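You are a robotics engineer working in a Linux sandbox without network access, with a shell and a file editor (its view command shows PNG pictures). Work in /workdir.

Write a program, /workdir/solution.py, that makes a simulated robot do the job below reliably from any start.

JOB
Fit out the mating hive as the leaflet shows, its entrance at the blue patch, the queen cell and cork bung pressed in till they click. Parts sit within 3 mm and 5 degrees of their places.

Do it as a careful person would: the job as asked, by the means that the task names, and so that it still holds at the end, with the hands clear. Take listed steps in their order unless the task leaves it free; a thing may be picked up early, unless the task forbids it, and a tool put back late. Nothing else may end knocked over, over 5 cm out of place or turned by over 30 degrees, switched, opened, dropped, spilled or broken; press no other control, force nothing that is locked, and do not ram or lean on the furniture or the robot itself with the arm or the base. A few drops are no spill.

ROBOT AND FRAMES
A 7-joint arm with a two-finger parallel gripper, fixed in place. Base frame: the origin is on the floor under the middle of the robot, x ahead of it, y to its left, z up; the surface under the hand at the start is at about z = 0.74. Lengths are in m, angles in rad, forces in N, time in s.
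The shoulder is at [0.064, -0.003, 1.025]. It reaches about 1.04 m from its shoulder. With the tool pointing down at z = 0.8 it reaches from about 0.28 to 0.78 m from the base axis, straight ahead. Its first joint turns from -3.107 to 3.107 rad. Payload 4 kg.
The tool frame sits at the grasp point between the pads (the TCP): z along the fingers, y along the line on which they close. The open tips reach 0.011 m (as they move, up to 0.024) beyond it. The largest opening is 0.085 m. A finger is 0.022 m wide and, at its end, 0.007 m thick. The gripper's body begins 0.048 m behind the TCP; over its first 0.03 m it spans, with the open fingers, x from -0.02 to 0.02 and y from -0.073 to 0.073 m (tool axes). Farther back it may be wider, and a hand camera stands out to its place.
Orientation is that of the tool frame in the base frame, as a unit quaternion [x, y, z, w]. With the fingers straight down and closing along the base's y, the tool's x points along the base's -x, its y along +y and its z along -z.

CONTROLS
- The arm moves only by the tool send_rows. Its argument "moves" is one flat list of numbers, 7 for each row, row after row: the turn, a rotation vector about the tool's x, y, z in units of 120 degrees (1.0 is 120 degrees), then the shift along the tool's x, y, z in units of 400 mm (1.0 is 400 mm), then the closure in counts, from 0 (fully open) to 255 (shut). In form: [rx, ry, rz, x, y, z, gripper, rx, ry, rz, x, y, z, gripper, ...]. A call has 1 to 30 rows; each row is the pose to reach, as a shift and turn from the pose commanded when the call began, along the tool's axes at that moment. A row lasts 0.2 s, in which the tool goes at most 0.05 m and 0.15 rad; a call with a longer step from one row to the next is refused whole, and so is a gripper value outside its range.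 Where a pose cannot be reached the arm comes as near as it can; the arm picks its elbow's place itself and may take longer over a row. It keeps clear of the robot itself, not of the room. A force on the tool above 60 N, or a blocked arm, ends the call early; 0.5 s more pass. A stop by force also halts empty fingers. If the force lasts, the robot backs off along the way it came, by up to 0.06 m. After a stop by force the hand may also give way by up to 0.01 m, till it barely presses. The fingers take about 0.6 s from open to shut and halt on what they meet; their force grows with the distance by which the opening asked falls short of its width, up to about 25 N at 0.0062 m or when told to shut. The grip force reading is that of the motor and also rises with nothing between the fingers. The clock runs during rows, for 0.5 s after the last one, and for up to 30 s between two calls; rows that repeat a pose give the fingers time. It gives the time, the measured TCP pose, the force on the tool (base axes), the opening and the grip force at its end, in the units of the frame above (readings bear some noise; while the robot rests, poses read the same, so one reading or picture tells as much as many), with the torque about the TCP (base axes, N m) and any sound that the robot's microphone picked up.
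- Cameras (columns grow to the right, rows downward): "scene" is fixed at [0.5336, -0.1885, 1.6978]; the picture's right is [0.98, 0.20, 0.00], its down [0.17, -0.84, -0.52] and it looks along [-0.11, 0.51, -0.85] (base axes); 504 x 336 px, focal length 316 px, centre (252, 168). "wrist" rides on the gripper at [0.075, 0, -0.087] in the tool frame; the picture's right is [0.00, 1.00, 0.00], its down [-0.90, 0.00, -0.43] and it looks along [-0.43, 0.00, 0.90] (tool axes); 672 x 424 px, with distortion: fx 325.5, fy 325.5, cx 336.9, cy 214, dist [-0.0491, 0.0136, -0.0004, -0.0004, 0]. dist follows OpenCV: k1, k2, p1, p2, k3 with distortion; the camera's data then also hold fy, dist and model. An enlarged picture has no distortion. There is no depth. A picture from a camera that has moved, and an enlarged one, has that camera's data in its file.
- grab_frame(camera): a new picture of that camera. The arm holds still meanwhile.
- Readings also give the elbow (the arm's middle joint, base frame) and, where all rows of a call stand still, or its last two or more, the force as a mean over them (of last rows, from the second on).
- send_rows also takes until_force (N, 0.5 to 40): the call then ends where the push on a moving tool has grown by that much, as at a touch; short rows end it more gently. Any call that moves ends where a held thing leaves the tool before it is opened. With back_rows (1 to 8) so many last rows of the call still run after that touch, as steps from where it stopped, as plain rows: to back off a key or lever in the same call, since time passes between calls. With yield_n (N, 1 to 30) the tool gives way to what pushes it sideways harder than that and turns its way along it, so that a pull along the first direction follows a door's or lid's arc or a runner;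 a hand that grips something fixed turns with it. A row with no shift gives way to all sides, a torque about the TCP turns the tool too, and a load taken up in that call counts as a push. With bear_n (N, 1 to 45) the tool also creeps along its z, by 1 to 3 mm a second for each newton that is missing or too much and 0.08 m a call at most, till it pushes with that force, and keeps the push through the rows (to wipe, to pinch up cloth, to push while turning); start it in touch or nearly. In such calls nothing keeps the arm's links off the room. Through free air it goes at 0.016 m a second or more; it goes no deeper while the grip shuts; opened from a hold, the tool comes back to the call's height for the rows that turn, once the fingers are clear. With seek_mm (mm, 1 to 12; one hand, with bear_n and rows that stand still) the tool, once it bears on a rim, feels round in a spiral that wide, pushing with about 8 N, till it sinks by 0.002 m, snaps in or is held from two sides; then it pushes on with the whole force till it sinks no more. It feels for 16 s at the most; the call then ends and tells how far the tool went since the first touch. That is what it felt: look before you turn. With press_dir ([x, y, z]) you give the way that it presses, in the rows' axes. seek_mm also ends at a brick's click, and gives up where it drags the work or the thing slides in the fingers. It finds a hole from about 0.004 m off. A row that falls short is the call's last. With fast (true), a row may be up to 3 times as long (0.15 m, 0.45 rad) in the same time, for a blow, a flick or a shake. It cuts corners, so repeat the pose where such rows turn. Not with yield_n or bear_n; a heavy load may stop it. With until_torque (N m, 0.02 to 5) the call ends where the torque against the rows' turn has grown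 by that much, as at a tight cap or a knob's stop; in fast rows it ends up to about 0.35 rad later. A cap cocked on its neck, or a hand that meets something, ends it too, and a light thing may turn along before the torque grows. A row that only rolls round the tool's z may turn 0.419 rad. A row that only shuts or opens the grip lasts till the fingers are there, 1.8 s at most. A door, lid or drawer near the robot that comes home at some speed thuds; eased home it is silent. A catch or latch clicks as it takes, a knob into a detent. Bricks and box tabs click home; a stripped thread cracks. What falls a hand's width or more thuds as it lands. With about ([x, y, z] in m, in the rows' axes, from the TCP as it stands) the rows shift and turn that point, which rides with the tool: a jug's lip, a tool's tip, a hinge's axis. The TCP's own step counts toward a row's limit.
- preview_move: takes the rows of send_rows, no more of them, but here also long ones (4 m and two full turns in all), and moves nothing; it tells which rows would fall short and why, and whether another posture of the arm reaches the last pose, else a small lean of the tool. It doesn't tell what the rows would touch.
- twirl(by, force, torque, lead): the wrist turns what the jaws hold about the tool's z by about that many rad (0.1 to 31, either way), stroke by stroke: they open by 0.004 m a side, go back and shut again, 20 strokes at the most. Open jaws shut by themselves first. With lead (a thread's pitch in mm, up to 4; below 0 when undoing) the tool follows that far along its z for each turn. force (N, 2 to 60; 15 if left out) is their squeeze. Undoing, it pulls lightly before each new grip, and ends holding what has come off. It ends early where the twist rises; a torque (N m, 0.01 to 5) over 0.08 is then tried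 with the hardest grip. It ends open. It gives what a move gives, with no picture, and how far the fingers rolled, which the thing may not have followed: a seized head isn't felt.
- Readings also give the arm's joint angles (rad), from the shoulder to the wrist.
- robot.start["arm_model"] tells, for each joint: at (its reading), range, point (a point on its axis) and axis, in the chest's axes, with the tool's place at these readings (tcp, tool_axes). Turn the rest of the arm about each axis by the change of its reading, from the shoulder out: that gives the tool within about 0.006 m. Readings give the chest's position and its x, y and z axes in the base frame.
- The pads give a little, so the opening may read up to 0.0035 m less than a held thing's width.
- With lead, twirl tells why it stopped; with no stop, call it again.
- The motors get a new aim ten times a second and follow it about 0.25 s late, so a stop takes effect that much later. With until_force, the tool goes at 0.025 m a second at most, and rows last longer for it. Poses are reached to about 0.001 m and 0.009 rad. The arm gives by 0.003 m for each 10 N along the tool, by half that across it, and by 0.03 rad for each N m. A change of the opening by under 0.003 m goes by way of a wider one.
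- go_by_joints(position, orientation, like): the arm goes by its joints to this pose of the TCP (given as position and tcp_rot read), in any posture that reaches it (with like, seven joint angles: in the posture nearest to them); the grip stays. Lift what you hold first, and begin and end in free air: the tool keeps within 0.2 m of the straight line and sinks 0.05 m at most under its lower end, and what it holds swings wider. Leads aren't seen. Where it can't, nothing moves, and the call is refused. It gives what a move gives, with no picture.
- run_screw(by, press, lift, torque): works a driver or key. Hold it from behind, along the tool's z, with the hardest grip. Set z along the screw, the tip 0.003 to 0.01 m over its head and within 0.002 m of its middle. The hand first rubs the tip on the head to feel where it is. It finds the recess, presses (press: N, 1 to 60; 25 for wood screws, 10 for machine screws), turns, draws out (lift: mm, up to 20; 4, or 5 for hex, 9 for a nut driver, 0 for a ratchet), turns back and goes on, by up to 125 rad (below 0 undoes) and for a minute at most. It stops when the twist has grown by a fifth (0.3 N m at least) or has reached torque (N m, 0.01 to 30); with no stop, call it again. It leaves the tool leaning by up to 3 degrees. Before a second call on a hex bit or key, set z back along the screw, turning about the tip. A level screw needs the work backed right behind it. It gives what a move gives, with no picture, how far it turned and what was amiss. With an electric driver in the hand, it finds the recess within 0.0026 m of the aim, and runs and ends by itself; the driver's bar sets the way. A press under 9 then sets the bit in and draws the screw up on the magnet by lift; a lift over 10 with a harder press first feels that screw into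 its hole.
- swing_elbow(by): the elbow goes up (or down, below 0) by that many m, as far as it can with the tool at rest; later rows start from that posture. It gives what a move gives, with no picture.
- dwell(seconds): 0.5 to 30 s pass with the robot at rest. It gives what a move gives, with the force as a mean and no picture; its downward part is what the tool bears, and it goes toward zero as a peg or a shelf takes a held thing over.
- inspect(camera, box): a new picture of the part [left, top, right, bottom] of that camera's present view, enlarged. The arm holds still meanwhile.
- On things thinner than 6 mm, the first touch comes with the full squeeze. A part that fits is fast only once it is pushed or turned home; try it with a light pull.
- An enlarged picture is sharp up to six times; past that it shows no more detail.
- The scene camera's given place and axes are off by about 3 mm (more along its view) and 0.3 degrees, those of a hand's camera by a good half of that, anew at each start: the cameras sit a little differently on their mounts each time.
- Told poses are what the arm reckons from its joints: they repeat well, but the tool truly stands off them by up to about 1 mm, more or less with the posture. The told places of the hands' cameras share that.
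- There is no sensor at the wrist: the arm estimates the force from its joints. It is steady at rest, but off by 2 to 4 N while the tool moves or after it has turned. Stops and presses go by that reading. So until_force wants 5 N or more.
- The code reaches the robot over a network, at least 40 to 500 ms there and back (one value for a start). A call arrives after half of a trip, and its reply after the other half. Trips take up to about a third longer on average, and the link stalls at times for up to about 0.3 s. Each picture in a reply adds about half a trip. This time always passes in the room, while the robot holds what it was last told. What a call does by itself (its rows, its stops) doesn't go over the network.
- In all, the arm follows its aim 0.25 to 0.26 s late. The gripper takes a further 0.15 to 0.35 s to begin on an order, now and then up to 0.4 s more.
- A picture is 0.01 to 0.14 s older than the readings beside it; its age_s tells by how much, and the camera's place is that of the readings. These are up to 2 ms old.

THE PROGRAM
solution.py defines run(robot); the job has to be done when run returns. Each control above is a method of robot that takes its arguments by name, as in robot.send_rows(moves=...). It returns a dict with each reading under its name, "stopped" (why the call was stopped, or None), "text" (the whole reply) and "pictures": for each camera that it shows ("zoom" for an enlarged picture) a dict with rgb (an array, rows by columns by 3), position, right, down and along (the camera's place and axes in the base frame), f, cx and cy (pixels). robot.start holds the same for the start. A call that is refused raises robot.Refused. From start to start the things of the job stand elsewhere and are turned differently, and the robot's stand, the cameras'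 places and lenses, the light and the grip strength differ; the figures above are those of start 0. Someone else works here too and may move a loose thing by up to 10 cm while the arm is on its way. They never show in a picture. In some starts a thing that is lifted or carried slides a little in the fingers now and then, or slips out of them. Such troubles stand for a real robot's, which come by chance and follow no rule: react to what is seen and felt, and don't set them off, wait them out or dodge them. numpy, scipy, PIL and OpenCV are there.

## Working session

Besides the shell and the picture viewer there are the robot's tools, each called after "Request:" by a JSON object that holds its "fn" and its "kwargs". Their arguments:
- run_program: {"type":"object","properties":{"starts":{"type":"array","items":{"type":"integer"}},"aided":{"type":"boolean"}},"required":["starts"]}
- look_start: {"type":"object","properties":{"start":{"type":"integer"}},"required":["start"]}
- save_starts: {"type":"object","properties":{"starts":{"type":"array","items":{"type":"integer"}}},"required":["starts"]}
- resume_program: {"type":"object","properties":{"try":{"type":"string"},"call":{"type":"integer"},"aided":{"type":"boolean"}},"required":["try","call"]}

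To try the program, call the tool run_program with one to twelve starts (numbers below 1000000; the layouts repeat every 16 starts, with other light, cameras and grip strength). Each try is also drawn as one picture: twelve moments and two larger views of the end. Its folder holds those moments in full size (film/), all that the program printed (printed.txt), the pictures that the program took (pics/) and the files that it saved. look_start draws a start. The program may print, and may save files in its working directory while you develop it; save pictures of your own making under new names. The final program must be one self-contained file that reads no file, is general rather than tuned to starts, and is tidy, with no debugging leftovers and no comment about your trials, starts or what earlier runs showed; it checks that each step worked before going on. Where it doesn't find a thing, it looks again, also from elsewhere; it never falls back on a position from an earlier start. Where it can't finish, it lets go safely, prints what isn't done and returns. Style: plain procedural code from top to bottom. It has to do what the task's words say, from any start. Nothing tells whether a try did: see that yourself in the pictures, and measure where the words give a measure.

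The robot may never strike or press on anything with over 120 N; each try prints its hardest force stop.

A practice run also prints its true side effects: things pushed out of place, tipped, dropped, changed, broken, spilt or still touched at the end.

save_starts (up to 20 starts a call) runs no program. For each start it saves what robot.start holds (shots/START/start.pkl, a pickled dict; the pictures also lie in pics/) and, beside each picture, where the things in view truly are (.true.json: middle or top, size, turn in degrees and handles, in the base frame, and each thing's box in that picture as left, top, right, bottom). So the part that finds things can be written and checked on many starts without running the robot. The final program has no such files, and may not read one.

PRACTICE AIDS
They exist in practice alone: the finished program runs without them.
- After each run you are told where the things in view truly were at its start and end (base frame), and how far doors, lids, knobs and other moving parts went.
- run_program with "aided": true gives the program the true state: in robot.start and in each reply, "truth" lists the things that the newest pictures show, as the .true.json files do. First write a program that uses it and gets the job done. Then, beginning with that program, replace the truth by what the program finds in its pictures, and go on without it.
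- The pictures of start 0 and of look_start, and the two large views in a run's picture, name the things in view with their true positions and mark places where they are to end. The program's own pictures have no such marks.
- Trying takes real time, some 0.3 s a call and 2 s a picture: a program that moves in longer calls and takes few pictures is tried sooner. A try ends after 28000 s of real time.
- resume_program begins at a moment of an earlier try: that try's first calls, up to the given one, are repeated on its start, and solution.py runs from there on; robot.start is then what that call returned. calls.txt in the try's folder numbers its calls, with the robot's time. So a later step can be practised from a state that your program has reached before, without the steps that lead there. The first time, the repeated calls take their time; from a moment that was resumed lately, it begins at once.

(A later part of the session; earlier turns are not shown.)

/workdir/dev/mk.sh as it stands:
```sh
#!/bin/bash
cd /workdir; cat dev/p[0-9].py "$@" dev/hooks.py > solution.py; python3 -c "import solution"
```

```bash
cd /workdir; cat dev/p4.py
```

```text
# ---------------------------------------------------------------- finding things

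SURE = 0.45
CROSS = np.array([(0, 0), (1, 0), (0, 1), (-1, 0), (0, -1)])


def coloured(name, rgb):
    """Which pixels have the thing's colour; burnt-out ones are paler and yellower."""
    balanced = np.where(rgb > 250, 1, np.minimum(rgb * state["gains"] / 255, 1)).astype(np.float32)
    hue, saturation, value = np.moveaxis(cv2.cvtColor(balanced, cv2.COLOR_RGB2HSV), -1, 0)
    (h0, h1), (s0, s1), (v0, v1) = COLOURS[kind_of(name)]
    burnt = rgb.max(-1) > 245
    return ((((hue - h0) % 360 <= h1 - h0 + 15 * burnt) | (saturation < 0.07)) & (saturation >= s0 - 0.5 * s0 * burnt)
            & (saturation <= s1) & (value >= v0) & (value <= v1))


def colours_on(name, pose, view):
    """A row of the colours that a view shows on a thing, and how much of the thing it shows."""
    points = apply(pose, model_of(name)["filling"])
    pixels = project(view, points)[0]
    shown = in_frame(view, pixels)
    shown[shown] = ~hidden(view["camera"][:3, 3], points[shown], view["screens"] + screens_for(name))
    return sample(view["rgb"], pixels[None] * shown[:, None])[:, shown], shown.mean()


def colour_share(name, pose, views):
    """How much of a thing has its colour in the views, and the most of it that one view shows."""
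    samples = [colours_on(name, pose, view) for view in views]
    hits = [hit for colours, shown in samples if shown for hit in coloured(name, colours)[0]]
    return (float(np.mean(hits)), max(shown for _, shown in samples)) if hits else (0.0, 0.0)


def balance_colours(view):
    """Gauge the colour cast of light and camera on the floor board."""
    logs = np.log((1 + colours_on("floor", state["places"]["floor"], view)[0][0]) / FLOOR_RGB)
    state["gains"] = np.exp(-0.8 * np.median(logs - logs.mean(1, keepdims=True), 0).clip(-0.25, 0.25))
    dbg('gains', state["gains"])


def window_of(view, step, height):
    """The grid cells of a level plane that a view covers, as the first and the one past the last."""
    eye = view["camera"][:3, 3]
    rays = np.c_[(rectangle(0, 1, 0, 1, 0)[:, :2] * view["size"] - view["centre"]) / view["focal"], np.ones(4)]
    rays = rays @ view["camera"][:3, :3].T
    ground = eye[:2] + (rays[:, :2] / np.maximum(-rays[:, 2:], 0.05)).clip(-1.1, 1.1) * max(eye[2] - height, 50)
    return np.floor(ground.min(0) / step).astype(int) - 2, np.ceil(ground.max(0) / step).astype(int) + 2


def plan_of(view, step, height, first, last):
    """The view laid flat on a level grid: its colours, what it sees, and its edges in eight directions and in any."""
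    to_camera = inverse(view["camera"]) @ shift(*(first * step), height) @ np.diag([step, step, 1, 1])
    lens = np.array([[view["focal"], 0, view["centre"][0]], [0, view["focal"], view["centre"][1]], [0, 0, 1]])

    def flat(image):
        return cv2.warpPerspective(image, lens @ to_camera[:3, [0, 1, 3]], (last - first).tolist(),
                                   flags=cv2.INTER_LINEAR | cv2.WARP_INVERSE_MAP, borderMode=cv2.BORDER_REPLICATE)

    blind = np.pad(np.zeros(view["size"][::-1] - 6, np.uint8), 3, constant_values=1)
    for screen, pose, _ in view["screens"]:
        for piece in screen["solids"]:
            corners = project(view, apply(pose, piece["corners"]))[0].clip(-9999, 9999)
            cv2.fillConvexPoly(blind, cv2.convexHull(corners.astype(np.int32)), 1)
    seen = flat(blind) == 0
    shrink = step * view["focal"] / max(view["camera"][2, 3] - height, 50)
    rgb = flat(cv2.GaussianBlur(view["rgb"], (0, 0), 0.3 * shrink))
    dx, dy = (cv2.Scharr(np.log(rgb + 25), -1, *order, scale=1 / 16) for order in ((1, 0), (0, 1)))
    even, odd = (dy * dy - dx * dx).sum(2), -2 * (dx * dy).sum(2)
    power = np.hypot(even, odd) + 1e-9
    strength = 100 * power / (power + 0.01) * seen
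    matches = [((even * float(cos(45 * k)) + odd * float(sin(45 * k))) / power * 4 - 2.4).clip(0, 1) for k in range(8)] + [1]
    return rgb, seen, np.array([cv2.dilate((strength * match).astype(np.uint8), np.ones((2, 2))) for match in matches]) * seen


def mosaic(name, views, step, height, first, last):
    """The mean of the views' plans, from 0 to 100: nine maps of edges and one of the thing's colour."""
    total, count = np.full((10, *(last - first)[::-1]), 15, np.uint16), np.full((last - first)[::-1], 0.4, np.float32)
    for view in views:
        low, high = window_of(view, step, height)
        low, high = np.maximum(low, first), np.minimum(high, last)
        if (high > low).all():
            rgb, seen, edges = plan_of(view, step, height, low, high)
            here = (..., *(slice(a, b) for a, b in zip((low - first)[::-1], (high - first)[::-1])))
            total[:9][here] += edges
            total[9][here] += (coloured(name, rgb) & seen) * np.uint16(100)
            count[here] += seen
    return np.array([(layer / count).astype(np.uint8) for layer in total])


def guesses(name, rest, views, near, reach, count):
    """The likeliest poses of a thing within reach of a point, given how it rests: its tilt and height."""
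    shape = model_of(name)
    rest = shift(*-apply(rest, shape["middle"])[:2]) @ rest
    points, ways = apply(rest, shape["dots"][0]), shape["dots"][1] @ rest[:3, :3].T
    keep = (abs(ways[:, 2]) < 0.95) & ~hidden(apply(rest, shape["middle"]) + 400 * UP, points, [(shape, rest, -0.4)])
    if name in ("body", "tub") and rest[2, 2] > 0.7:
        keep &= shape["dots"][0][:, 2] > shape["high"][2] - 2
    chosen = np.flatnonzero(keep)[np.linspace(0, keep.sum() - 1, min(keep.sum(), 60)).astype(int)]
    points, ways, filling = points[chosen], ways[chosen], apply(rest, shape["filling"][:30])
    top, radius = points[:, 2].max(), length(np.r_[points, filling][:, :2]).max()
    step = 1.5 if radius < 30 else 2.0 if radius < 100 else 4.0 if radius < 200 else 6.0
    levels = np.round(top - 3 * step * np.round((top - points[:, 2]) / (3 * step)))
    depths = [min(levels[levels > z - 2], default=levels.max()) for z in filling[:, 2]]
    halo = circle(radius + 16, 0, count=24 if name == "cell" else 0)
    first, last = ((near[:2] - reach) // step).astype(int), ((near[:2] + reach) // step).astype(int) + 2
    border = int((radius + 16) / step) + 2
    maps = {z: mosaic(name, views, step, z, first - border, last + border) for z in set(levels)}
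    columns, rows = last - first
    best, best_yaw, glow = np.zeros((3, rows, columns), np.float32)
    for x, y, _ in np.rint(halo / step).astype(int) + border:
        glow += maps[levels.min()][9, y:y + rows, x:x + columns]
    for yaw in np.linspace(0, 360, 4 * int(radius / step * 0.8 + 1), endpoint=False):
        edges, tint = np.zeros((2, rows, columns), np.uint16)
        sectors = np.rint((np.degrees(np.arctan2(ways[:, 1], ways[:, 0])) + yaw) / 22.5).astype(int) % 8
        sectors[abs(ways[:, 2]) > 0.3] = 8
        for (x, y, _), z, sector in zip(np.ceil(apply(turn(z=yaw), points) / step).astype(int) + border, levels, sectors):
            edges += maps[z][sector, y:y + rows, x:x + columns]
        for (x, y, _), z in zip(np.rint(apply(turn(z=yaw), filling) / step).astype(int) + border, depths):
            tint += maps[z][9, y:y + rows, x:x + columns]
        score = edges * (tint - glow)
        best_yaw[score > best] = yaw
        np.maximum(best, score, out=best)
    found = []
    for _ in range(count):
        row, column = np.unravel_index(best.argmax(), best.shape)
        found.append((best[row, column] / (1e4 * len(points) * len(filling)),
                      shift(*(step * (first + (column, row)))) @ turn(z=best_yaw[row, column]) @ rest))
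        cv2.circle(best, (int(column), int(row)), 6, 0, -1)
    return found


def rail_at_feeder(pose, views):
    """Whether the body's unbroken pale rail lies at its feeder end, and the gaps for the frames at the other."""
    spots = apply(pose, [(x * end, 59 * side, 96.5) for end in (1, -1) for side in (1, -1) for x in (66, 99, 82.5)])
    votes = 0.0
    for view in views:
        pixels = project(view, spots)[0]
        shown = in_frame(view, pixels) & ~hidden(view["camera"][:3, 3], spots, view["screens"] + screens_for("body"))
        pale = np.log(sample(view["rgb"], pixels[None])[0, :, 2] + 10).reshape(4, 3)
        votes += ((pale @ (0.5, 0.5, -1) + 0.5).clip(-0.5, 0.5) * shown.reshape(4, 3).all(1)) @ (1, 1, -1, -1)
    return votes >= 0


def notch_at_foot(pose, views):
    """Whether the gate's face looks more broken at its foot than at its top."""
    breaks = np.zeros(2)
    for view in views:
        face = 3 * np.sign(apply(inverse(pose), view["camera"][:3, 3])[1])
        spots = apply(pose, [[(x, face, z) for x in (-9, -2, 2, 9)] for z in (3, 49)])
        breaks += np.log(10 + sample(view["rgb"], project(view, spots)[0])).std(1).sum(1)
    return breaks[0] > breaks[1]


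def weigh(name, pose, views, spread, pivot=None):
    """Fit a thing in the views that show it best.  Gives a score from 0 to 1, and the pose."""
    merits = [colour_share(name, pose, [view])[1] * view["focal"] / length(view["camera"][:3, 3] - middle_of(name, pose))
              for view in views]
    views = [views[k] for rank, k in enumerate(np.argsort(merits)[::-1]) if merits[k] > (0.3 if rank < 3 else 0.7) * max(merits)]
    pose, support, _ = fit(name, pose, views, spread, pivot)
    share, shown = colour_share(name, pose, views)
    if (name == "body" and not rail_at_feeder(pose, views)
            or name == "gate" and pose[2, 2] < 0.95 and not notch_at_foot(pose, views)):
        support *= 0.6
    return support * min(1.0, share / (0.4 if name == "cell" else 0.65)) * min(1.0, shown / 0.3), pose


def on_table(point):
    """How far a point lies inside the part of the table that is known to bear things."""
    return -(state["table"] @ np.r_[point[:2], 1]).max()


def search(name, rests, views, near, reach):
    """Poses of a thing in the views with their scores, the likeliest first."""
    size, lean = model_of(name)["size"], 2.0 if name == "excluder" else 0.3
    slack, found = 2.5 + size / 100, []
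    spread = (slack, slack, 0.5, lean, lean, np.degrees(2 * slack / size))
    rough = [guesses(name, rest, views, near, reach, 5) for rest in rests]
    for likeness, pose in [guess for group in rough for guess in group if guess[0] > 0.6 * group[0][0]]:
        middle = shift(*(middle_of(name, pose) if name == "floor" else pose[:3, 3]))
        trials = [middle @ turn(z=yaw) @ inverse(middle) @ pose for yaw in ((0, 180) if name in ONE_WAY_ROUND else (0,))]
        score, pose = best_first(weigh(name, trial, views, spread) for trial in trials)[0]
        if all(length(middle_of(name, pose) - middle_of(name, place)) > 15 for twin, place in state["places"].items()
               if twin != name and kind_of(twin) == kind_of(name)):
            found.append((likeness * score * (1.0 if on_table(middle_of(name, pose)) > -60 else 0.6), score, pose))
    return [(score, pose) for _, score, pose in best_first(found)]


def relocate(name, pose, view, reach):
    """Where a view shows a thing that was at a pose and may have been moved since, with a score."""
    lean = 2.0 if name == "excluder" else 0.6
    found = [weigh(name, pose, [view], (1.2, 1.2, 0.7, lean, lean, 1.2))]
    found += [(score - 0.04, place) for score, place in [weigh(name, pose, [view], (3, 3, 1, lean, lean, 3))]]
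    score, nearby = best_first(found)[0]
    if score < 0.75 and name not in RACK:
        found += [(score - 0.1, place) for score, place in search(name, [pose], [view], middle_of(name, pose), reach)
                  if length(middle_of(name, place) - middle_of(name, nearby)) > 3]
    return best_first(found)[0]


def best_first(items):
    return sorted(items, key=lambda item: -item[0])


def rests_of(name):
    """The ways in which a thing may rest on the table or in its holder."""
    attitudes = [turn(y=tilt) for tilt in ((0, 90, 180) if name in ROUND else (0,))]
    holder = {"gate": 5, "gatehead": 5, "cell": 3, "combs": 8, "frame": 8, "excluder": 8}.get(kind_of(name))
    rests = [resting(name, attitude, TABLE) for attitude in attitudes if name in ROUND or not holder]
    return rests + ([shift(z=TABLE + holder)] if holder else [])


def look_over(point, distance, direction=UP):
    pose = viewpoint(point, distance, direction)
    return pose is not None and travel(pose, 85)


def side_by_side(points, steps):
    """Pictures from places beside the hand.  It keeps its attitude, so that they agree well with each other."""
    centre, skin, views = state["aim"], moving_skin(), []
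    for x, y in steps:
        pose = shift(*apply(turn(z=heading(centre[:3, 1])), (x, y, 0))) @ centre
        way = [blend(state["aim"], pose, share) for share in (0.3, 0.6, 1)]
        if not views or all(posture(step) is not None and free_air(apply(step, skin), 12) for step in way):
            move(pose, rest=1)
            views.append(snap(points, 20))
    return views


def confirm(name, rests, candidates):
    """Look closely at the candidates till one of them proves to be the thing, and note its place."""
    tried = []
    for _, pose in candidates:
        middle = middle_of(name, pose)
        if len(tried) == 4 or any(length(middle - other) < 15 for other in tried):
            continue
        tried.append(middle)
        side = pose[:3, 1] * np.sign(pose[:3, 1] @ (SHOULDER - middle)) if name == "gatehead" else 0
        if look_over(middle, 260 + model_of(name)["size"] / 3, UP + 0.45 * side):
            found = best_first(search(name, rests, [snap(corners_of(name, pose), 25)], middle, 20))
            dbg('confirm', name, [(round(s, 2), brief(p)) for s, p in found[:2]])
            if found and found[0][0] > SURE:
                state["places"][name] = found[0][1]
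                return True
    return False


def hunt(name, near, reach):
    """Search for a thing round a point, from more and more places."""
    state["places"].pop(name, None)
    views, rests = [], rests_of(name)
    for k, offset in enumerate([np.zeros(3), *circle(0.7 * reach, 0, count=6)[[0, 2, 4, 1, 3, 5]]]):
        if look_over(np.r_[near[:2], TABLE] + offset, 420):
            views.append(snap())
            if k % 2 == 0 and confirm(name, rests, search(name, rests, views, near, reach)):
                return True
    return False


def find_floor():
    """Sweep the camera round the robot till it sees the floor board, and gauge the camera on it."""
    bearing = polar(state["aim"])[0]
    for swing in (0, -35, 35, -70, 70, -105, 105):
        spot = from_polar((np.clip(bearing + swing, -150, 150), 480, TABLE, 0, 0, 0))[:3, 3]
        if look_over(spot, 520):
            rests = [shift(z=TABLE + FLOOR_HEIGHT)]
            candidates = [found for found in search("floor", rests, [snap()], spot, 450) if found[0] > 0.3]
            if confirm("floor", rests, candidates[:2]):
                return True
    return False


def find_leaflet(views=()):
    """Find the leaflet behind the hive by its blank margin in the scene picture; views from the hand refine that."""
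    view, places = view_of(state["robot"].grab_frame(camera="scene")["pictures"]["scene"]), state["places"]
    rims = [apply(SHEET, rim_of(210 + more, 148.5 + more, 0)) for more in (-9, 12)]
    spots = np.array([(x, y, -FLOOR_HEIGHT) for x in range(-250, 301, 7) for y in range(150, 451, 7)])
    found = []
    for yaw in range(-45, 46, 3):
        inner, outer = (np.log(20 + sample(view["rgb"], project(view, apply(places["floor"], points))[0]))
                        for points in (apply(turn(z=yaw), rim) + spots[:, None] for rim in rims))
        paper = np.median(inner, axis=1, keepdims=True)
        scores = (length(outer - paper).clip(0, 0.4) - length(inner - paper).clip(0, 0.4)).mean(1) / 0.4
        if "leaflet" in places:
            scores += 0.1 * (length(apply(places["floor"], spots) - places["leaflet"][:3, 3]) < 30)
        found += [(scores[k], places["floor"] @ shift(*spots[k]) @ turn(z=yaw)) for k in np.argsort(scores)[-8:]]
    found = best_first(found)[:8]
    dbg('leaflet', round(float(found[0][0]), 2), brief(inverse(places["floor"]) @ found[0][1]))
    if "leaflet" not in places or length(found[0][1][:3, 3] - places["leaflet"][:3, 3]) >= 30:
        places["leaflet"] = max((fit("leaflet", pose, [view, *views], (10, 10, 0.5, 0.1, 0.1, 2)) for _, pose in found),
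                                key=lambda result: result[1])[0]
        dbg('LEAFLET', brief(inverse(places["floor"]) @ places["leaflet"]))


def survey():
    """Look over the whole table and note where everything is."""
    middle = state["places"]["floor"][:3, 3] * (1, 1, 0) + TABLE * UP
    around = shift(*middle) @ turn(z=heading(middle - SHOULDER) - 90)
    views = [snap(corners_of("pads", state["tool"]), 3), snap(corners_of("floor", state["places"]["floor"]))]
    balance_colours(views[1])
    for x, y in ((130, -150), (430, -130), (300, 80), (-220, 150), (-480, 130), (-430, -130), (-130, -150)):
        if look_over(apply(around, (x, y, 0)), 470):
            views.append(snap())
    state["mount"], state["places"]["floor"] = solve_mount(views, state["places"]["floor"])
    dbg('mount', brief(inverse(MOUNT) @ state["mount"]), brief(state["places"]["floor"]))
    views = [dict(view, camera=view["tool"] @ state["mount"]) for view in views[2:]]
    find_leaflet(views)
    for name in ("body", "roof", "crown", "combs", "tub", "fondant", "gatehead", "grille", "bung", "cell", "block"):
        if name == "bung":
            state["table"] = ConvexHull(np.concatenate(
                [corners_of(thing, pose)[:, :2] for thing, pose in state["places"].items() if thing != "robot"])).equations
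        if name == "block" and "cell" in state["places"] and corners_of("cell", state["places"]["cell"])[:, 2].min() > TABLE + 2:
            state["places"][name] = shift(*apply(state["places"]["cell"], -3 * UP)) @ turn(z=heading(state["places"]["floor"][:3, 0]))
            continue
        candidates = search(name, rests_of(name), views, middle, 650)
        if not confirm(name, rests_of(name), candidates[:1 if name == "block" else None]) and name != "block":
            hunt(name, middle, 600)
    if "combs" in state["places"]:
        combs = state["places"].pop("combs")
        combs = max(combs, combs @ turn(z=180),
                    key=lambda pose: weigh("excluder", pose @ RACK["excluder"], views, (2, 2, 0.5, 2, 2, 1))[0])
        for name, place in RACK.items():
            state["places"][name], state["places"]["rack of " + name] = combs @ place, combs @ shift(*place[:3, 3])
    if "gatehead" in state["places"]:
        state["places"]["stand"] = state["places"]["gate"] = state["places"].pop("gatehead")


# ---------------------------------------------------------------- finding a part that has fallen or been moved

def edge_cloud(name, views):
    """Points in space on edges of a thing's colour that belong to no known thing, from views side by side."""
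    first, eye, heights = views[0], views[0]["camera"][:3, 3], np.arange(TABLE - 20, TABLE + 250, 2.0)
    images = [np.log(cv2.GaussianBlur(view["rgb"], (0, 0), 0.8) + 25) for view in views]
    slopes = np.stack([cv2.Scharr(images[0], -1, *axes, scale=30) for axes in ((1, 0), (0, 1))])
    tinted = cv2.dilate(cv2.erode(coloured(name, first["rgb"]).astype(np.uint8), np.ones((2, 2))), np.ones((7, 7)))
    pixels = np.argwhere(cv2.Canny(*slopes.astype(np.int16), 30, 85, L2gradient=True) & tinted)[:, ::-1]
    pixels = pixels[::len(pixels) // 15000 + 1]
    if len(pixels) < 8 or len(views) < 3:
        return np.zeros((0, 3))
    slopes, each = slopes[:, pixels[:, 1], pixels[:, 0]].T, np.arange(len(pixels))
    across = unit(slopes[length(slopes).argmax(0), each])
    patch = np.stack([a * across + b * across[:, ::-1] * (1, -1) for b in (-3, 0, 3) for a in (-4, -1.3, 1.3, 4)], 1)

    def rises(image, spots):
        return np.diff(sample(image, spots[:, None] + patch).reshape(-1, 3, 4, 3), axis=2).reshape(-1, 27)

    rays = np.c_[(pixels - first["centre"]) / first["focal"], np.ones(len(pixels))] @ first["camera"][:3, :3].T
    layers = eye + rays * ((heights[heights < eye[2] - 90, None] - eye[2]) / np.minimum(rays[:, 2], -0.05))[..., None]
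    wanted = rises(images[0], pixels)
    costs = np.array([np.mean([(length(rises(image, project(view, layer)[0]) - wanted) / (length(wanted) + 1e-6)).clip(0, 1)
                               for view, image in zip(views[1:], images[1:])], 0) for layer in layers])
    best = costs.argmin(0)
    rival = np.where(abs(np.arange(len(layers))[:, None] - best) > 12, costs, np.inf).min(0)
    points = layers[best, each][costs[best, each] < np.minimum(0.8 * rival, 0.55)]
    points = points[depth_in_things(points) < -3]
    return points[~hidden(eye, points, [(shape, pose, 3.0) for shape, pose, _ in first["screens"]] + screens_for(name))]


def may_rest(name, pose, slack):
    """Whether a part could lie at a pose: it touches something there, and sinks into nothing but holders."""
    sunk = depth_in_things(apply(pose, model_of(name)["filling"]), ("rack", "stand", "block", "crown"))
    return (np.percentile(sunk, 90) < slack and depth_in_things(apply(pose, skin_of(name))).max() > -2 * slack
            and (pose[2, 2] > 0 or kind_of(name) in LADDERS))


def distinct(name, found, count):
    """The best few findings that differ from each other; each begins with its merit and ends with its pose."""
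    chosen = []
    for item in best_first(found):
        gaps = [length(corners_of(name, item[-1])[:, None] - corners_of(name, other[-1])).min(1).max() for other in chosen]
        if len(chosen) < count and item[0] > 0 and min(gaps, default=99) > 4 + model_of(name)["size"] / 25:
            chosen.append(item)
    return chosen


def cloud_guesses(name, views, near, reach):
    """Poses in any attitude that lay a thing's edges on its edge cloud within reach of a point, the likeliest first."""
    shape, dice, cloud = model_of(name), np.random.default_rng(0), edge_cloud(name, views)
    cloud, step = cloud[length(cloud[:, :2] - near[:2]) < reach + shape["size"] / 2], 1 + shape["size"] / 100
    cloud = cloud[np.unique((cloud / step).round(), axis=0, return_index=True)[1]]
    cloud = dice.permutation(cloud[KDTree(cloud).query(cloud, 5)[0][:, -1] < 4 * step])[:450].astype(np.float32)
    if len(cloud) < 6:
        return []
    slotted = name in ("grille", "excluder")
    targets = np.r_[np.insert(shape["dots"][0], 3, 0, 1), np.insert(shape["dense filling"], 3, 0 if slotted else 5, 1)]
    origin, count = (shape["middle"] - 0.8 * shape["size"]).astype(np.float32), int(1.6 * shape["size"] / step)
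    grid = origin + step * np.indices((count,) * 3).reshape(3, -1).T
    nearest = targets[KDTree(targets).query(np.insert(grid, 3, 0, 1), eps=0.2)[1]].astype(np.float32)
    turns = Rotation.random(1200, dice).as_matrix().astype(np.float32)
    close = length(dice.choice(cloud, 1200)[:, None] - cloud) < 0.6 * shape["size"]
    centres = (close @ cloud / close.sum(1)[:, None])[:, None].astype(np.float32)
    anchors = (shape["middle"] + dice.choice(shape["dots"][0], 1200))[:, None].astype(np.float32) / 2
    for blur in np.geomspace(shape["size"] / 5, 1.3 * step, 36).tolist():
        local = (cloud - centres) @ turns + anchors
        cells = ((local - origin) / step + 0.5).astype(np.int32).clip(0, count - 1)
        mates = nearest[(cells[..., 0] * count + cells[..., 1]) * count + cells[..., 2]]
        weights = np.exp(-(((mates[..., :3] - local) ** 2).sum(2) + mates[..., 3] ** 2) / (2 * blur ** 2))[:, None] + 1e-9
        total = weights.sum(2, keepdims=True)
        centres, anchors = weights @ cloud / total, weights @ mates[..., :3] / total
        left, _, right = np.linalg.svd((cloud - centres).transpose(0, 2, 1) * weights @ (mates[..., :3] - anchors))
        left[:, :, 2] *= np.linalg.det(left @ right)[:, None]
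        turns = left @ right
    found = []
    for k in np.argsort(-total.ravel())[:150]:
        pose = shift(*centres[k, 0]) @ turn(*rotation_of(turns[k])) @ shift(*-anchors[k, 0])
        shown = ~hidden(views[0]["camera"][:3, 3], cloud, [(shape, pose, -1.5 * step)])
        found.append((weights[k, 0] @ shown * colour_share(name, pose, views[:1])[0] * may_rest(name, pose, 3 * step), pose))
    return distinct(name, found, 8)


def look_alikes(name, pose):
    """The poses about the same middle in which a part fills much the same space."""
    shape = model_of(name)
    sizes, middle = shape["high"] - shape["low"], shift(*shape["middle"])
    turns = [turn(*vector) for vector in Rotation.create_group("I" if name in ROUND else "O").as_rotvec(degrees=True)]
    if name in ROUND:
        turns = {tuple(np.rint(10 * one[:3, 2])): one for one in turns}.values()
    return [pose @ middle @ one @ inverse(middle) for one in turns
            if name in ROUND or np.allclose(abs(one[:3, :3]) @ sizes, sizes, rtol=0.25)]


def sightings(name, views, near, reach, likely):
    """The poses in any attitude in which views side by side show a part, with their scores.

    The pose that accounts for the most edges comes first.
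    """
    swing = np.degrees((10 if name in ROUND else 6) / model_of(name)["size"])
    rests = [resting(name, attitudes[0], TABLE) for attitudes in LADDERS.get(kind_of(name), []) if name not in ROUND]
    wide_apart, spread = views[:1] + views[1:][-4:], np.array([2, 2, 3, swing, swing, swing])

    def judged(score, pose):
        score *= 1.0 if may_rest(name, pose, 3) else 0.6
        edges = sum(visible_dots(name, pose, view, screens_for(name))[2].sum() for view in wide_apart)
        return score * edges ** 0.4, score, pose

    level = search(name, rests_of(name) + rests, wide_apart, near, reach)[:4]
    level += [weigh(name, pose, wide_apart, (1, 1, 0.5, 0.5, 0.5, 1)) for pose in likely]
    found = [judged(1.06 * score, pose) for score, pose in level]
    found += [judged(*weigh(name, pose, wide_apart, spread)) for _, pose in level + cloud_guesses(name, views[:5], near, reach)]
    found += [judged(*weigh(name, pose, wide_apart, 2.5 * spread)) for _, _, pose in distinct(name, found, 3)]
    found += [judged(*weigh(name, pose, wide_apart, spread)) for pose in look_alikes(name, best_first(found)[0][2])]
    return [(score, pose) for _, score, pose in distinct(name, found, 3)]


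def look_closely(name, pose):
    """Measure a part from near and from many sides.  Note its place if it proves to be there."""
    middle, size = middle_of(name, pose), model_of(name)["size"]
    if not look_over(middle, 240 + size / 3):
        return False
    views = side_by_side(corners_of(name, pose), [*(25 * CROSS), *(min(40 + size / 2, 110) * CROSS[1:])])
    found = sightings(name, views, middle, 25, [pose])
    dbg('  closely', name, len(views), [(round(s, 2), brief(p)) for s, p in found])
    if found and found[0][0] > SURE + 0.08 * (name in LOOSE):
        state["places"][name] = found[0][1]
    return name in state["places"]


def find_again(name, likely):
    """Look for a part round the first of the likely poses, then farther and farther off."""
    state["places"].pop(name, None)
    dbg('FIND AGAIN', name, brief(likely[0]))
    near, candidates, tried = np.r_[middle_of(name, likely[0])[:2], TABLE + 30], [], []
    around = [spot for spot in near + np.r_[circle(130, 0, count=4), circle(340, 0, count=8)] if on_table(spot) > -60]
    for spot in [near, *around]:
        if not look_over(spot, 380):
            continue
        found = sightings(name, side_by_side(None, 30 * CROSS), spot, 220, likely)
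        dbg('  sighted', name, spot.round(), [(round(s, 2), brief(p)) for s, p in found])
        candidates = best_first(candidates + [
            (score - 0.05 * rank - 0.15 * sum(length(middle_of(name, pose) - other) < 15 for other in tried), pose)
            for rank, (score, pose) in enumerate(found)])
        if candidates and candidates[0][0] > 0.6 * SURE:
            tried.append(middle_of(name, candidates[0][1]))
            if look_closely(name, candidates.pop(0)[1]):
                return True
    return False
```

```bash
cd /workdir; cat dev/hooks.py
```

```text
# ---- development hooks
import pickle, builtins, traceback
LOG = []
TRUTH = {}
class Spy:
    def __init__(s, robot): s.r = robot; s.start = robot.start; s.Refused = robot.Refused; s.n = 0; s.last = None
    def __getattr__(s, k):
        def call(**kw):
            s.n += 1
            try: r = getattr(s.r, k)(**kw); s.last = r
            except s.Refused as e:
                s.n -= 1; dbg('REFUSED', k, e); raise
            if 'clock' in r: TRUTH['clock'] = r['clock']
            if r.get('truth'): TRUTH['now'] = r['truth']
            extra = [l for l in r['text'].split('\n') if l.split(':')[0] not in ('clock','position','tcp_rot','wrist_force','torque','opening','grip_force','joint angles','elbow','chest position','chest axes',"joints allow a turn about the tool's z of")]
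            extra = [l for l in extra if 'as much as was asked' not in l and 'mean' not in l[:40]]
            if extra and k not in ('inspect', 'grab_frame'): dbg('   >>', k, extra)
            return r
        return call
def dbg(*a):
    with open('dev.txt', 'a') as f: builtins.print('[%s %.0fs p%d]' % (getattr(state.get('robot'), 'n', ''), TRUTH.get('clock', 0), len(LOG) - 1), *a, file=f)
def print(*a):
    dbg('PRINT', *a); builtins.print(*a)
_snap = snap
def snap(*a, **k):
    v = _snap(*a, **k); r = state['robot'].last
    import sys
    LOG.append(dict(new=1, n=state['robot'].n, picture=dict(r['pictures']['zoom'], rgb=None, jpg=cv2.imencode('.jpg', r['pictures']['zoom']['rgb'], [cv2.IMWRITE_JPEG_QUALITY, 98, cv2.IMWRITE_JPEG_SAMPLING_FACTOR, cv2.IMWRITE_JPEG_SAMPLING_FACTOR_444])[1]), clock=TRUTH.get('clock'), truth=r.get('truth'), tool=v['tool'], mount=state['mount'], opening=state['opening'],
                    places=dict(state['places']), done=list(state['done']), held=state['held'], by=sys._getframe(1).f_code.co_name, fits=[]))
    v['id'] = len(LOG) - 1
    if LOG[-1]['by'] in ('look_at_work', 'insert'):
        n = state['held'][0]
        enlarged('scene', view_of(state['robot'].start['pictures']['scene']), np.r_[corners_of(n, v['tool'] @ state['held'][1]), corners_of(n, seat_of(n))], 25)
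        z = state['robot'].last['pictures']['zoom']
        LOG[-1]['scene'] = dict(z, rgb=None, jpg=cv2.imencode('.jpg', z['rgb'], [cv2.IMWRITE_JPEG_QUALITY, 98, cv2.IMWRITE_JPEG_SAMPLING_FACTOR, cv2.IMWRITE_JPEG_SAMPLING_FACTOR_444])[1]); LOG[-1]['elbow'] = state['reply']['elbow']
    return v
_fit = fit
def fit(name, pose, views, spread, pivot=None, screens=None):
    out = _fit(name, pose, views, spread, pivot, screens)
    if LOG: LOG[-1]['fits'].append(dict(name=name, start=pose, views=[v.get('id') for v in views], spread=spread, pivot=pivot, pose=out[0], support=out[1]))
    return out
def brief(T): return '%s %s' % (np.round(T[:3, 3], 1), np.round(rotation_of(T), 2))
_run = run
def run(robot):
    np.set_printoptions(suppress=True, precision=2, linewidth=200)
    try: _run(Spy(robot))
    except Exception: builtins.print(traceback.format_exc())
    finally:
        import resource; u = resource.getrusage(0); dbg('USAGE', u.ru_maxrss // 1024, 'MB', round(u.ru_utime), 's cpu')
        pickle.dump(dict(log=LOG, start=dict(robot.start), places=state.get('places'), mount=state.get('mount'), gains=state.get('gains')), open('log.pkl', 'wb'))
```

```bash
cd /workdir; sed -i "s/if LOG\[-1\]\['by'\] in ('look_at_work', 'insert'):/if False:/" dev/hooks.py; dev/mk.sh
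```

```text
(no output)
```

Request:
{"fn": "run_program", "kwargs": {"starts": [150,153,156,157,158,159], "aided": true}}

```text
start 150: the program ran to its end; ended at 1090 s after 706 calls; force stops 0; side effects: none; picture: runs/029_start150/film.png
truly, at the start (base frame, m): hive body middle [0.218, 0.747, 0.79], turned -42.0 degrees; floor grille middle [0.156, 0.445, 0.748], turned 49.0 degrees; feeder tub middle [0.368, 0.283, 0.786], turned -45.0 degrees; comb frame middle [0.544, 0.382, 0.788], turned -45.0 degrees; fondant block middle [0.334, 0.345, 0.78], turned -53.0 degrees; comb frame middle [0.573, 0.354, 0.788], turned -45.0 degrees; comb frame middle [0.601, 0.325, 0.788], turned -45.0 degrees; comb frame middle [0.629, 0.297, 0.788], turned -45.0 degrees; entrance gate middle [0.233, 0.368, 0.771], turned -45.0 degrees; comb frame middle [0.658, 0.269, 0.788], turned -45.0 degrees; crown board middle [0.52, 0.165, 0.753], turned -51.0 degrees; hive roof middle [0.044, 0.652, 0.769], turned -46.0 degrees; queen excluder middle [0.691, 0.235, 0.796], turned -45.0 degrees; queen cell middle [0.223, 0.499, 0.762], turned 45.0 degrees; cork bung middle [0.317, 0.425, 0.75], turned -33.0 degrees
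truly, at the end (base frame, m): hive body middle [0.402, 0.517, 0.82], turned -45.0 degrees; entrance gate middle [0.331, 0.494, 0.796], turned -45.0 degrees; hive roof middle [0.407, 0.519, 0.891], turned -45.0 degrees; leaflet middle [0.555, 0.701, 0.873], turned -43.0 degrees
The hive is fitted out.

start 153: the program ran to its end; ended at 449 s after 233 calls; force stops 0; side effects: none; picture: runs/029_start153/film.png
truly, at the start (base frame, m): hive body middle [0.299, 0.761, 0.79], turned -60.0 degrees; floor grille middle [0.28, 0.339, 0.748], turned -45.0 degrees; feeder tub middle [0.482, 0.188, 0.786], turned -51.0 degrees; comb frame middle [0.651, 0.276, 0.788], turned -45.0 degrees; fondant block middle [0.419, 0.229, 0.78], turned -37.0 degrees; comb frame middle [0.679, 0.247, 0.788], turned -45.0 degrees; comb frame middle [0.707, 0.219, 0.788], turned -45.0 degrees; comb frame middle [0.735, 0.191, 0.788], turned -45.0 degrees; entrance gate middle [0.339, 0.262, 0.771], turned -45.0 degrees; comb frame middle [0.764, 0.162, 0.788], turned -45.0 degrees; crown board middle [0.616, 0.055, 0.753], turned -50.0 degrees; hive roof middle [0.096, 0.665, 0.769], turned -44.0 degrees; queen excluder middle [0.797, 0.129, 0.796], turned -45.0 degrees; queen cell middle [0.267, 0.534, 0.759], turned -103.0 degrees; cork bung middle [0.346, 0.518, 0.75], turned -115.0 degrees; leaflet middle [0.722, 0.491, 0.873], turned -49.0 degrees
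truly, at the end (base frame, m): hive body middle [0.299, 0.761, 0.79], turned -60.0 degrees; floor grille middle [0.28, 0.339, 0.748], turned -45.0 degrees; feeder tub middle [0.482, 0.188, 0.786], turned -51.0 degrees; comb frame middle [0.651, 0.276, 0.788], turned -45.0 degrees; fondant block middle [0.419, 0.229, 0.78], turned -37.0 degrees; comb frame middle [0.679, 0.247, 0.788], turned -45.0 degrees; comb frame middle [0.707, 0.219, 0.788], turned -45.0 degrees; comb frame middle [0.735, 0.191, 0.788], turned -45.0 degrees; entrance gate middle [0.339, 0.262, 0.771], turned -45.0 degrees; comb frame middle [0.764, 0.162, 0.788], turned -45.0 degrees; crown board middle [0.616, 0.055, 0.753], turned -50.0 degrees; hive roof middle [0.096, 0.665, 0.769], turned -44.0 degrees; queen excluder middle [0.797, 0.129, 0.796], turned -45.0 degrees; cork bung middle [0.346, 0.518, 0.75], turned -115.0 degrees; leaflet middle [0.722, 0.491, 0.873], turned -49.0 degrees
Not fitted: grille, body, gate, excluder, tub, fondant, frame 1, frame 2, frame 3, frame 4, frame 5, crown, cell, bung, roof

start 156: the program ran to its end; ended at 1350 s after 766 calls; force stops 0; side effects: none; picture: runs/029_start156/film.png
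truly, at the start (base frame, m): hive body middle [0.214, 0.802, 0.79], turned -122.0 degrees; floor grille middle [0.129, 0.407, 0.748], turned -52.0 degrees; feeder tub middle [0.361, 0.251, 0.786], turned -58.0 degrees; comb frame middle [0.509, 0.346, 0.788], turned -45.0 degrees; fondant block middle [0.29, 0.32, 0.78], turned 160.0 degrees; comb frame middle [0.537, 0.318, 0.788], turned -45.0 degrees; comb frame middle [0.566, 0.29, 0.788], turned -45.0 degrees; comb frame middle [0.594, 0.262, 0.788], turned -45.0 degrees; entrance gate middle [0.198, 0.332, 0.771], turned -45.0 degrees; comb frame middle [0.622, 0.233, 0.788], turned -45.0 degrees; crown board middle [0.515, 0.112, 0.753], turned -40.0 degrees; hive roof middle [0.028, 0.627, 0.769], turned -49.0 degrees; queen excluder middle [0.656, 0.2, 0.796], turned -45.0 degrees; queen cell middle [0.187, 0.463, 0.762], turned 45.0 degrees; cork bung middle [0.269, 0.398, 0.75], turned 52.0 degrees
truly, at the end (base frame, m): hive body middle [0.368, 0.482, 0.82], turned -45.0 degrees; floor grille middle [0.347, 0.51, 0.772], turned -45.0 degrees; feeder tub middle [0.436, 0.42, 0.816], turned -45.0 degrees; comb frame middle [0.301, 0.555, 0.828], turned -45.0 degrees; fondant block middle [0.436, 0.42, 0.814], turned 136.0 degrees; comb frame middle [0.349, 0.5, 0.808], turned 64.0 degrees; comb frame middle [0.566, 0.29, 0.788], turned -45.0 degrees; comb frame middle [0.594, 0.262, 0.788], turned -45.0 degrees; entrance gate middle [0.295, 0.459, 0.796], turned -45.0 degrees; comb frame middle [0.622, 0.233, 0.788], turned -45.0 degrees; crown board middle [0.515, 0.112, 0.753], turned -40.0 degrees; hive roof middle [0.028, 0.627, 0.769], turned -49.0 degrees; queen excluder middle [0.412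, 0.446, 0.818], turned -45.0 degrees; queen cell middle [0.187, 0.463, 0.762], turned 45.0 degrees; cork bung middle [0.269, 0.398, 0.75], turned 52.0 degrees; leaflet middle [0.55, 0.641, 0.873], turned -34.0 degrees
Not fitted: frame 2, frame 3, frame 4, frame 5, crown, cell, bung, roof

start 157: the program ran to its end; ended at 860 s after 462 calls; force stops 0; side effects: none; picture: runs/029_start157/film.png
truly, at the start (base frame, m): hive body middle [0.293, 0.667, 0.79], turned -61.0 degrees; floor grille middle [0.277, 0.323, 0.748], turned -46.0 degrees; feeder tub middle [0.478, 0.183, 0.786], turned -49.0 degrees; comb frame middle [0.651, 0.276, 0.788], turned -45.0 degrees; fondant block middle [0.416, 0.229, 0.78], turned 145.0 degrees; comb frame middle [0.679, 0.247, 0.788], turned -45.0 degrees; comb frame middle [0.707, 0.219, 0.788], turned -45.0 degrees; comb frame middle [0.735, 0.191, 0.788], turned -45.0 degrees; entrance gate middle [0.339, 0.262, 0.771], turned -45.0 degrees; comb frame middle [0.764, 0.162, 0.788], turned -45.0 degrees; crown board middle [0.616, 0.052, 0.753], turned -42.0 degrees; hive roof middle [0.152, 0.52, 0.769], turned -45.0 degrees; queen excluder middle [0.797, 0.129, 0.796], turned -45.0 degrees; queen cell middle [0.329, 0.392, 0.762], turned 45.0 degrees; cork bung middle [0.391, 0.3, 0.75], turned -128.0 degrees
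truly, at the end (base frame, m): hive body middle [0.509, 0.411, 0.82], turned -45.0 degrees; floor grille middle [0.488, 0.438, 0.772], turned -45.0 degrees; feeder tub middle [0.578, 0.349, 0.816], turned -45.0 degrees; comb frame middle [0.443, 0.485, 0.828], turned -45.0 degrees; fondant block middle [0.579, 0.349, 0.814], turned 136.0 degrees; comb frame middle [0.66, 0.31, 0.773], turned 135.0 degrees; comb frame middle [0.707, 0.219, 0.788], turned -45.0 degrees; comb frame middle [0.735, 0.191, 0.788], turned -45.0 degrees; entrance gate middle [0.438, 0.389, 0.796], turned -45.0 degrees; comb frame middle [0.764, 0.162, 0.788], turned -45.0 degrees; crown board middle [0.616, 0.052, 0.753], turned -42.0 degrees; hive roof middle [0.152, 0.52, 0.769], turned -45.0 degrees; queen excluder middle [0.554, 0.374, 0.818], turned -45.0 degrees; queen cell middle [0.329, 0.392, 0.762], turned 45.0 degrees; cork bung middle [0.391, 0.3, 0.75], turned -128.0 degrees
Not fitted: frame 2, frame 3, frame 4, frame 5, crown, cell, bung, roof

start 158: the program ran to its end; ended at 992 s after 524 calls; force stops 0; side effects: mh gate is still touched; picture: runs/029_start158/film.png
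truly, at the start (base frame, m): hive body middle [0.593, 0.346, 0.79], turned -93.0 degrees; floor grille middle [0.343, 0.144, 0.748], turned -93.0 degrees; feeder tub middle [0.371, -0.128, 0.786], turned -83.0 degrees; comb frame middle [0.555, -0.165, 0.788], turned -90.0 degrees; fondant block middle [0.348, -0.016, 0.78], turned -87.0 degrees; comb frame middle [0.555, -0.205, 0.788], turned -90.0 degrees; comb frame middle [0.555, -0.245, 0.788], turned -90.0 degrees; comb frame middle [0.555, -0.285, 0.788], turned -90.0 degrees; entrance gate middle [0.325, 0.045, 0.771], turned -90.0 degrees; comb frame middle [0.555, -0.325, 0.788], turned -90.0 degrees; crown board middle [0.384, -0.358, 0.753], turned -89.0 degrees; hive roof middle [0.39, 0.36, 0.769], turned -93.0 degrees; queen excluder middle [0.555, -0.372, 0.796], turned -90.0 degrees; queen cell middle [0.41, 0.145, 0.762], turned 0.0 degrees; cork bung middle [0.42, 0.082, 0.75], turned 19.0 degrees
truly, at the end (base frame, m): hive body middle [0.551, 0.03, 0.82], turned -90.0 degrees; floor grille middle [0.555, 0.066, 0.772], turned -90.0 degrees; feeder tub middle [0.371, -0.128, 0.786], turned -83.0 degrees; comb frame middle [0.555, -0.165, 0.788], turned -90.0 degrees; fondant block middle [0.631, 0.331, 0.78], turned -60.0 degrees; comb frame middle [0.555, -0.205, 0.788], turned -90.0 degrees; comb frame middle [0.555, -0.245, 0.788], turned -90.0 degrees; comb frame middle [0.555, -0.285, 0.788], turned -90.0 degrees; comb frame middle [0.555, -0.325, 0.788], turned -90.0 degrees; crown board middle [0.384, -0.358, 0.753], turned -89.0 degrees; hive roof middle [0.39, 0.36, 0.769], turned -93.0 degrees; queen excluder middle [0.555, -0.372, 0.796], turned -90.0 degrees; queen cell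 middle [0.41, 0.145, 0.762], turned 0.0 degrees; cork bung middle [0.42, 0.082, 0.75], turned 19.0 degrees; leaflet middle [0.837, -0.043, 0.873], turned -77.0 degrees
Not fitted: gate, excluder, tub, fondant, frame 1, frame 2, frame 3, frame 4, frame 5, crown, cell, bung, roof

start 159: the program ran to its end; ended at 1001 s after 602 calls; force stops 0; side effects: none; picture: runs/029_start159/film.png
truly, at the start (base frame, m): hive body middle [0.171, 0.718, 0.79], turned -59.0 degrees; floor grille middle [0.174, 0.375, 0.748], turned -45.0 degrees; feeder tub middle [0.426, 0.127, 0.786], turned 133.0 degrees; comb frame middle [0.545, 0.311, 0.788], turned -45.0 degrees; fondant block middle [0.358, 0.248, 0.78], turned -87.0 degrees; comb frame middle [0.573, 0.283, 0.788], turned -45.0 degrees; comb frame middle [0.601, 0.254, 0.788], turned -45.0 degrees; comb frame middle [0.629, 0.226, 0.788], turned -45.0 degrees; entrance gate middle [0.233, 0.297, 0.771], turned -45.0 degrees; comb frame middle [0.658, 0.198, 0.788], turned -45.0 degrees; crown board middle [0.61, -0.018, 0.753], turned 141.0 degrees; hive roof middle [0.048, 0.547, 0.769], turned -45.0 degrees; queen excluder middle [0.691, 0.164, 0.796], turned -45.0 degrees; queen cell middle [0.206, 0.466, 0.752], turned -133.0 degrees; cork bung middle [0.298, 0.347, 0.75], turned 12.0 degrees
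truly, at the end (base frame, m): hive body middle [0.404, 0.445, 0.82], turned -45.0 degrees; floor grille middle [0.382, 0.474, 0.772], turned -45.0 degrees; feeder tub middle [0.473, 0.385, 0.816], turned 134.0 degrees; comb frame middle [0.337, 0.518, 0.828], turned -45.0 degrees; fondant block middle [0.471, 0.383, 0.814], turned -46.0 degrees; comb frame middle [0.36, 0.495, 0.828], turned -45.0 degrees; comb frame middle [0.384, 0.472, 0.828], turned -45.0 degrees; comb frame middle [0.517, 0.309, 0.773], turned 135.0 degrees; entrance gate middle [0.332, 0.423, 0.796], turned -45.0 degrees; comb frame middle [0.658, 0.198, 0.788], turned -45.0 degrees; crown board middle [0.61, -0.018, 0.753], turned 141.0 degrees; hive roof middle [0.048, 0.547, 0.769], turned -45.0 degrees; queen excluder middle [0.447, 0.407, 0.818], turned -45.0 degrees; queen cell middle [0.206, 0.466, 0.752], turned -133.0 degrees; cork bung middle [0.298, 0.347, 0.75], turned 12.0 degrees
Not fitted: frame 4, frame 5, crown, cell, bung, roof
```

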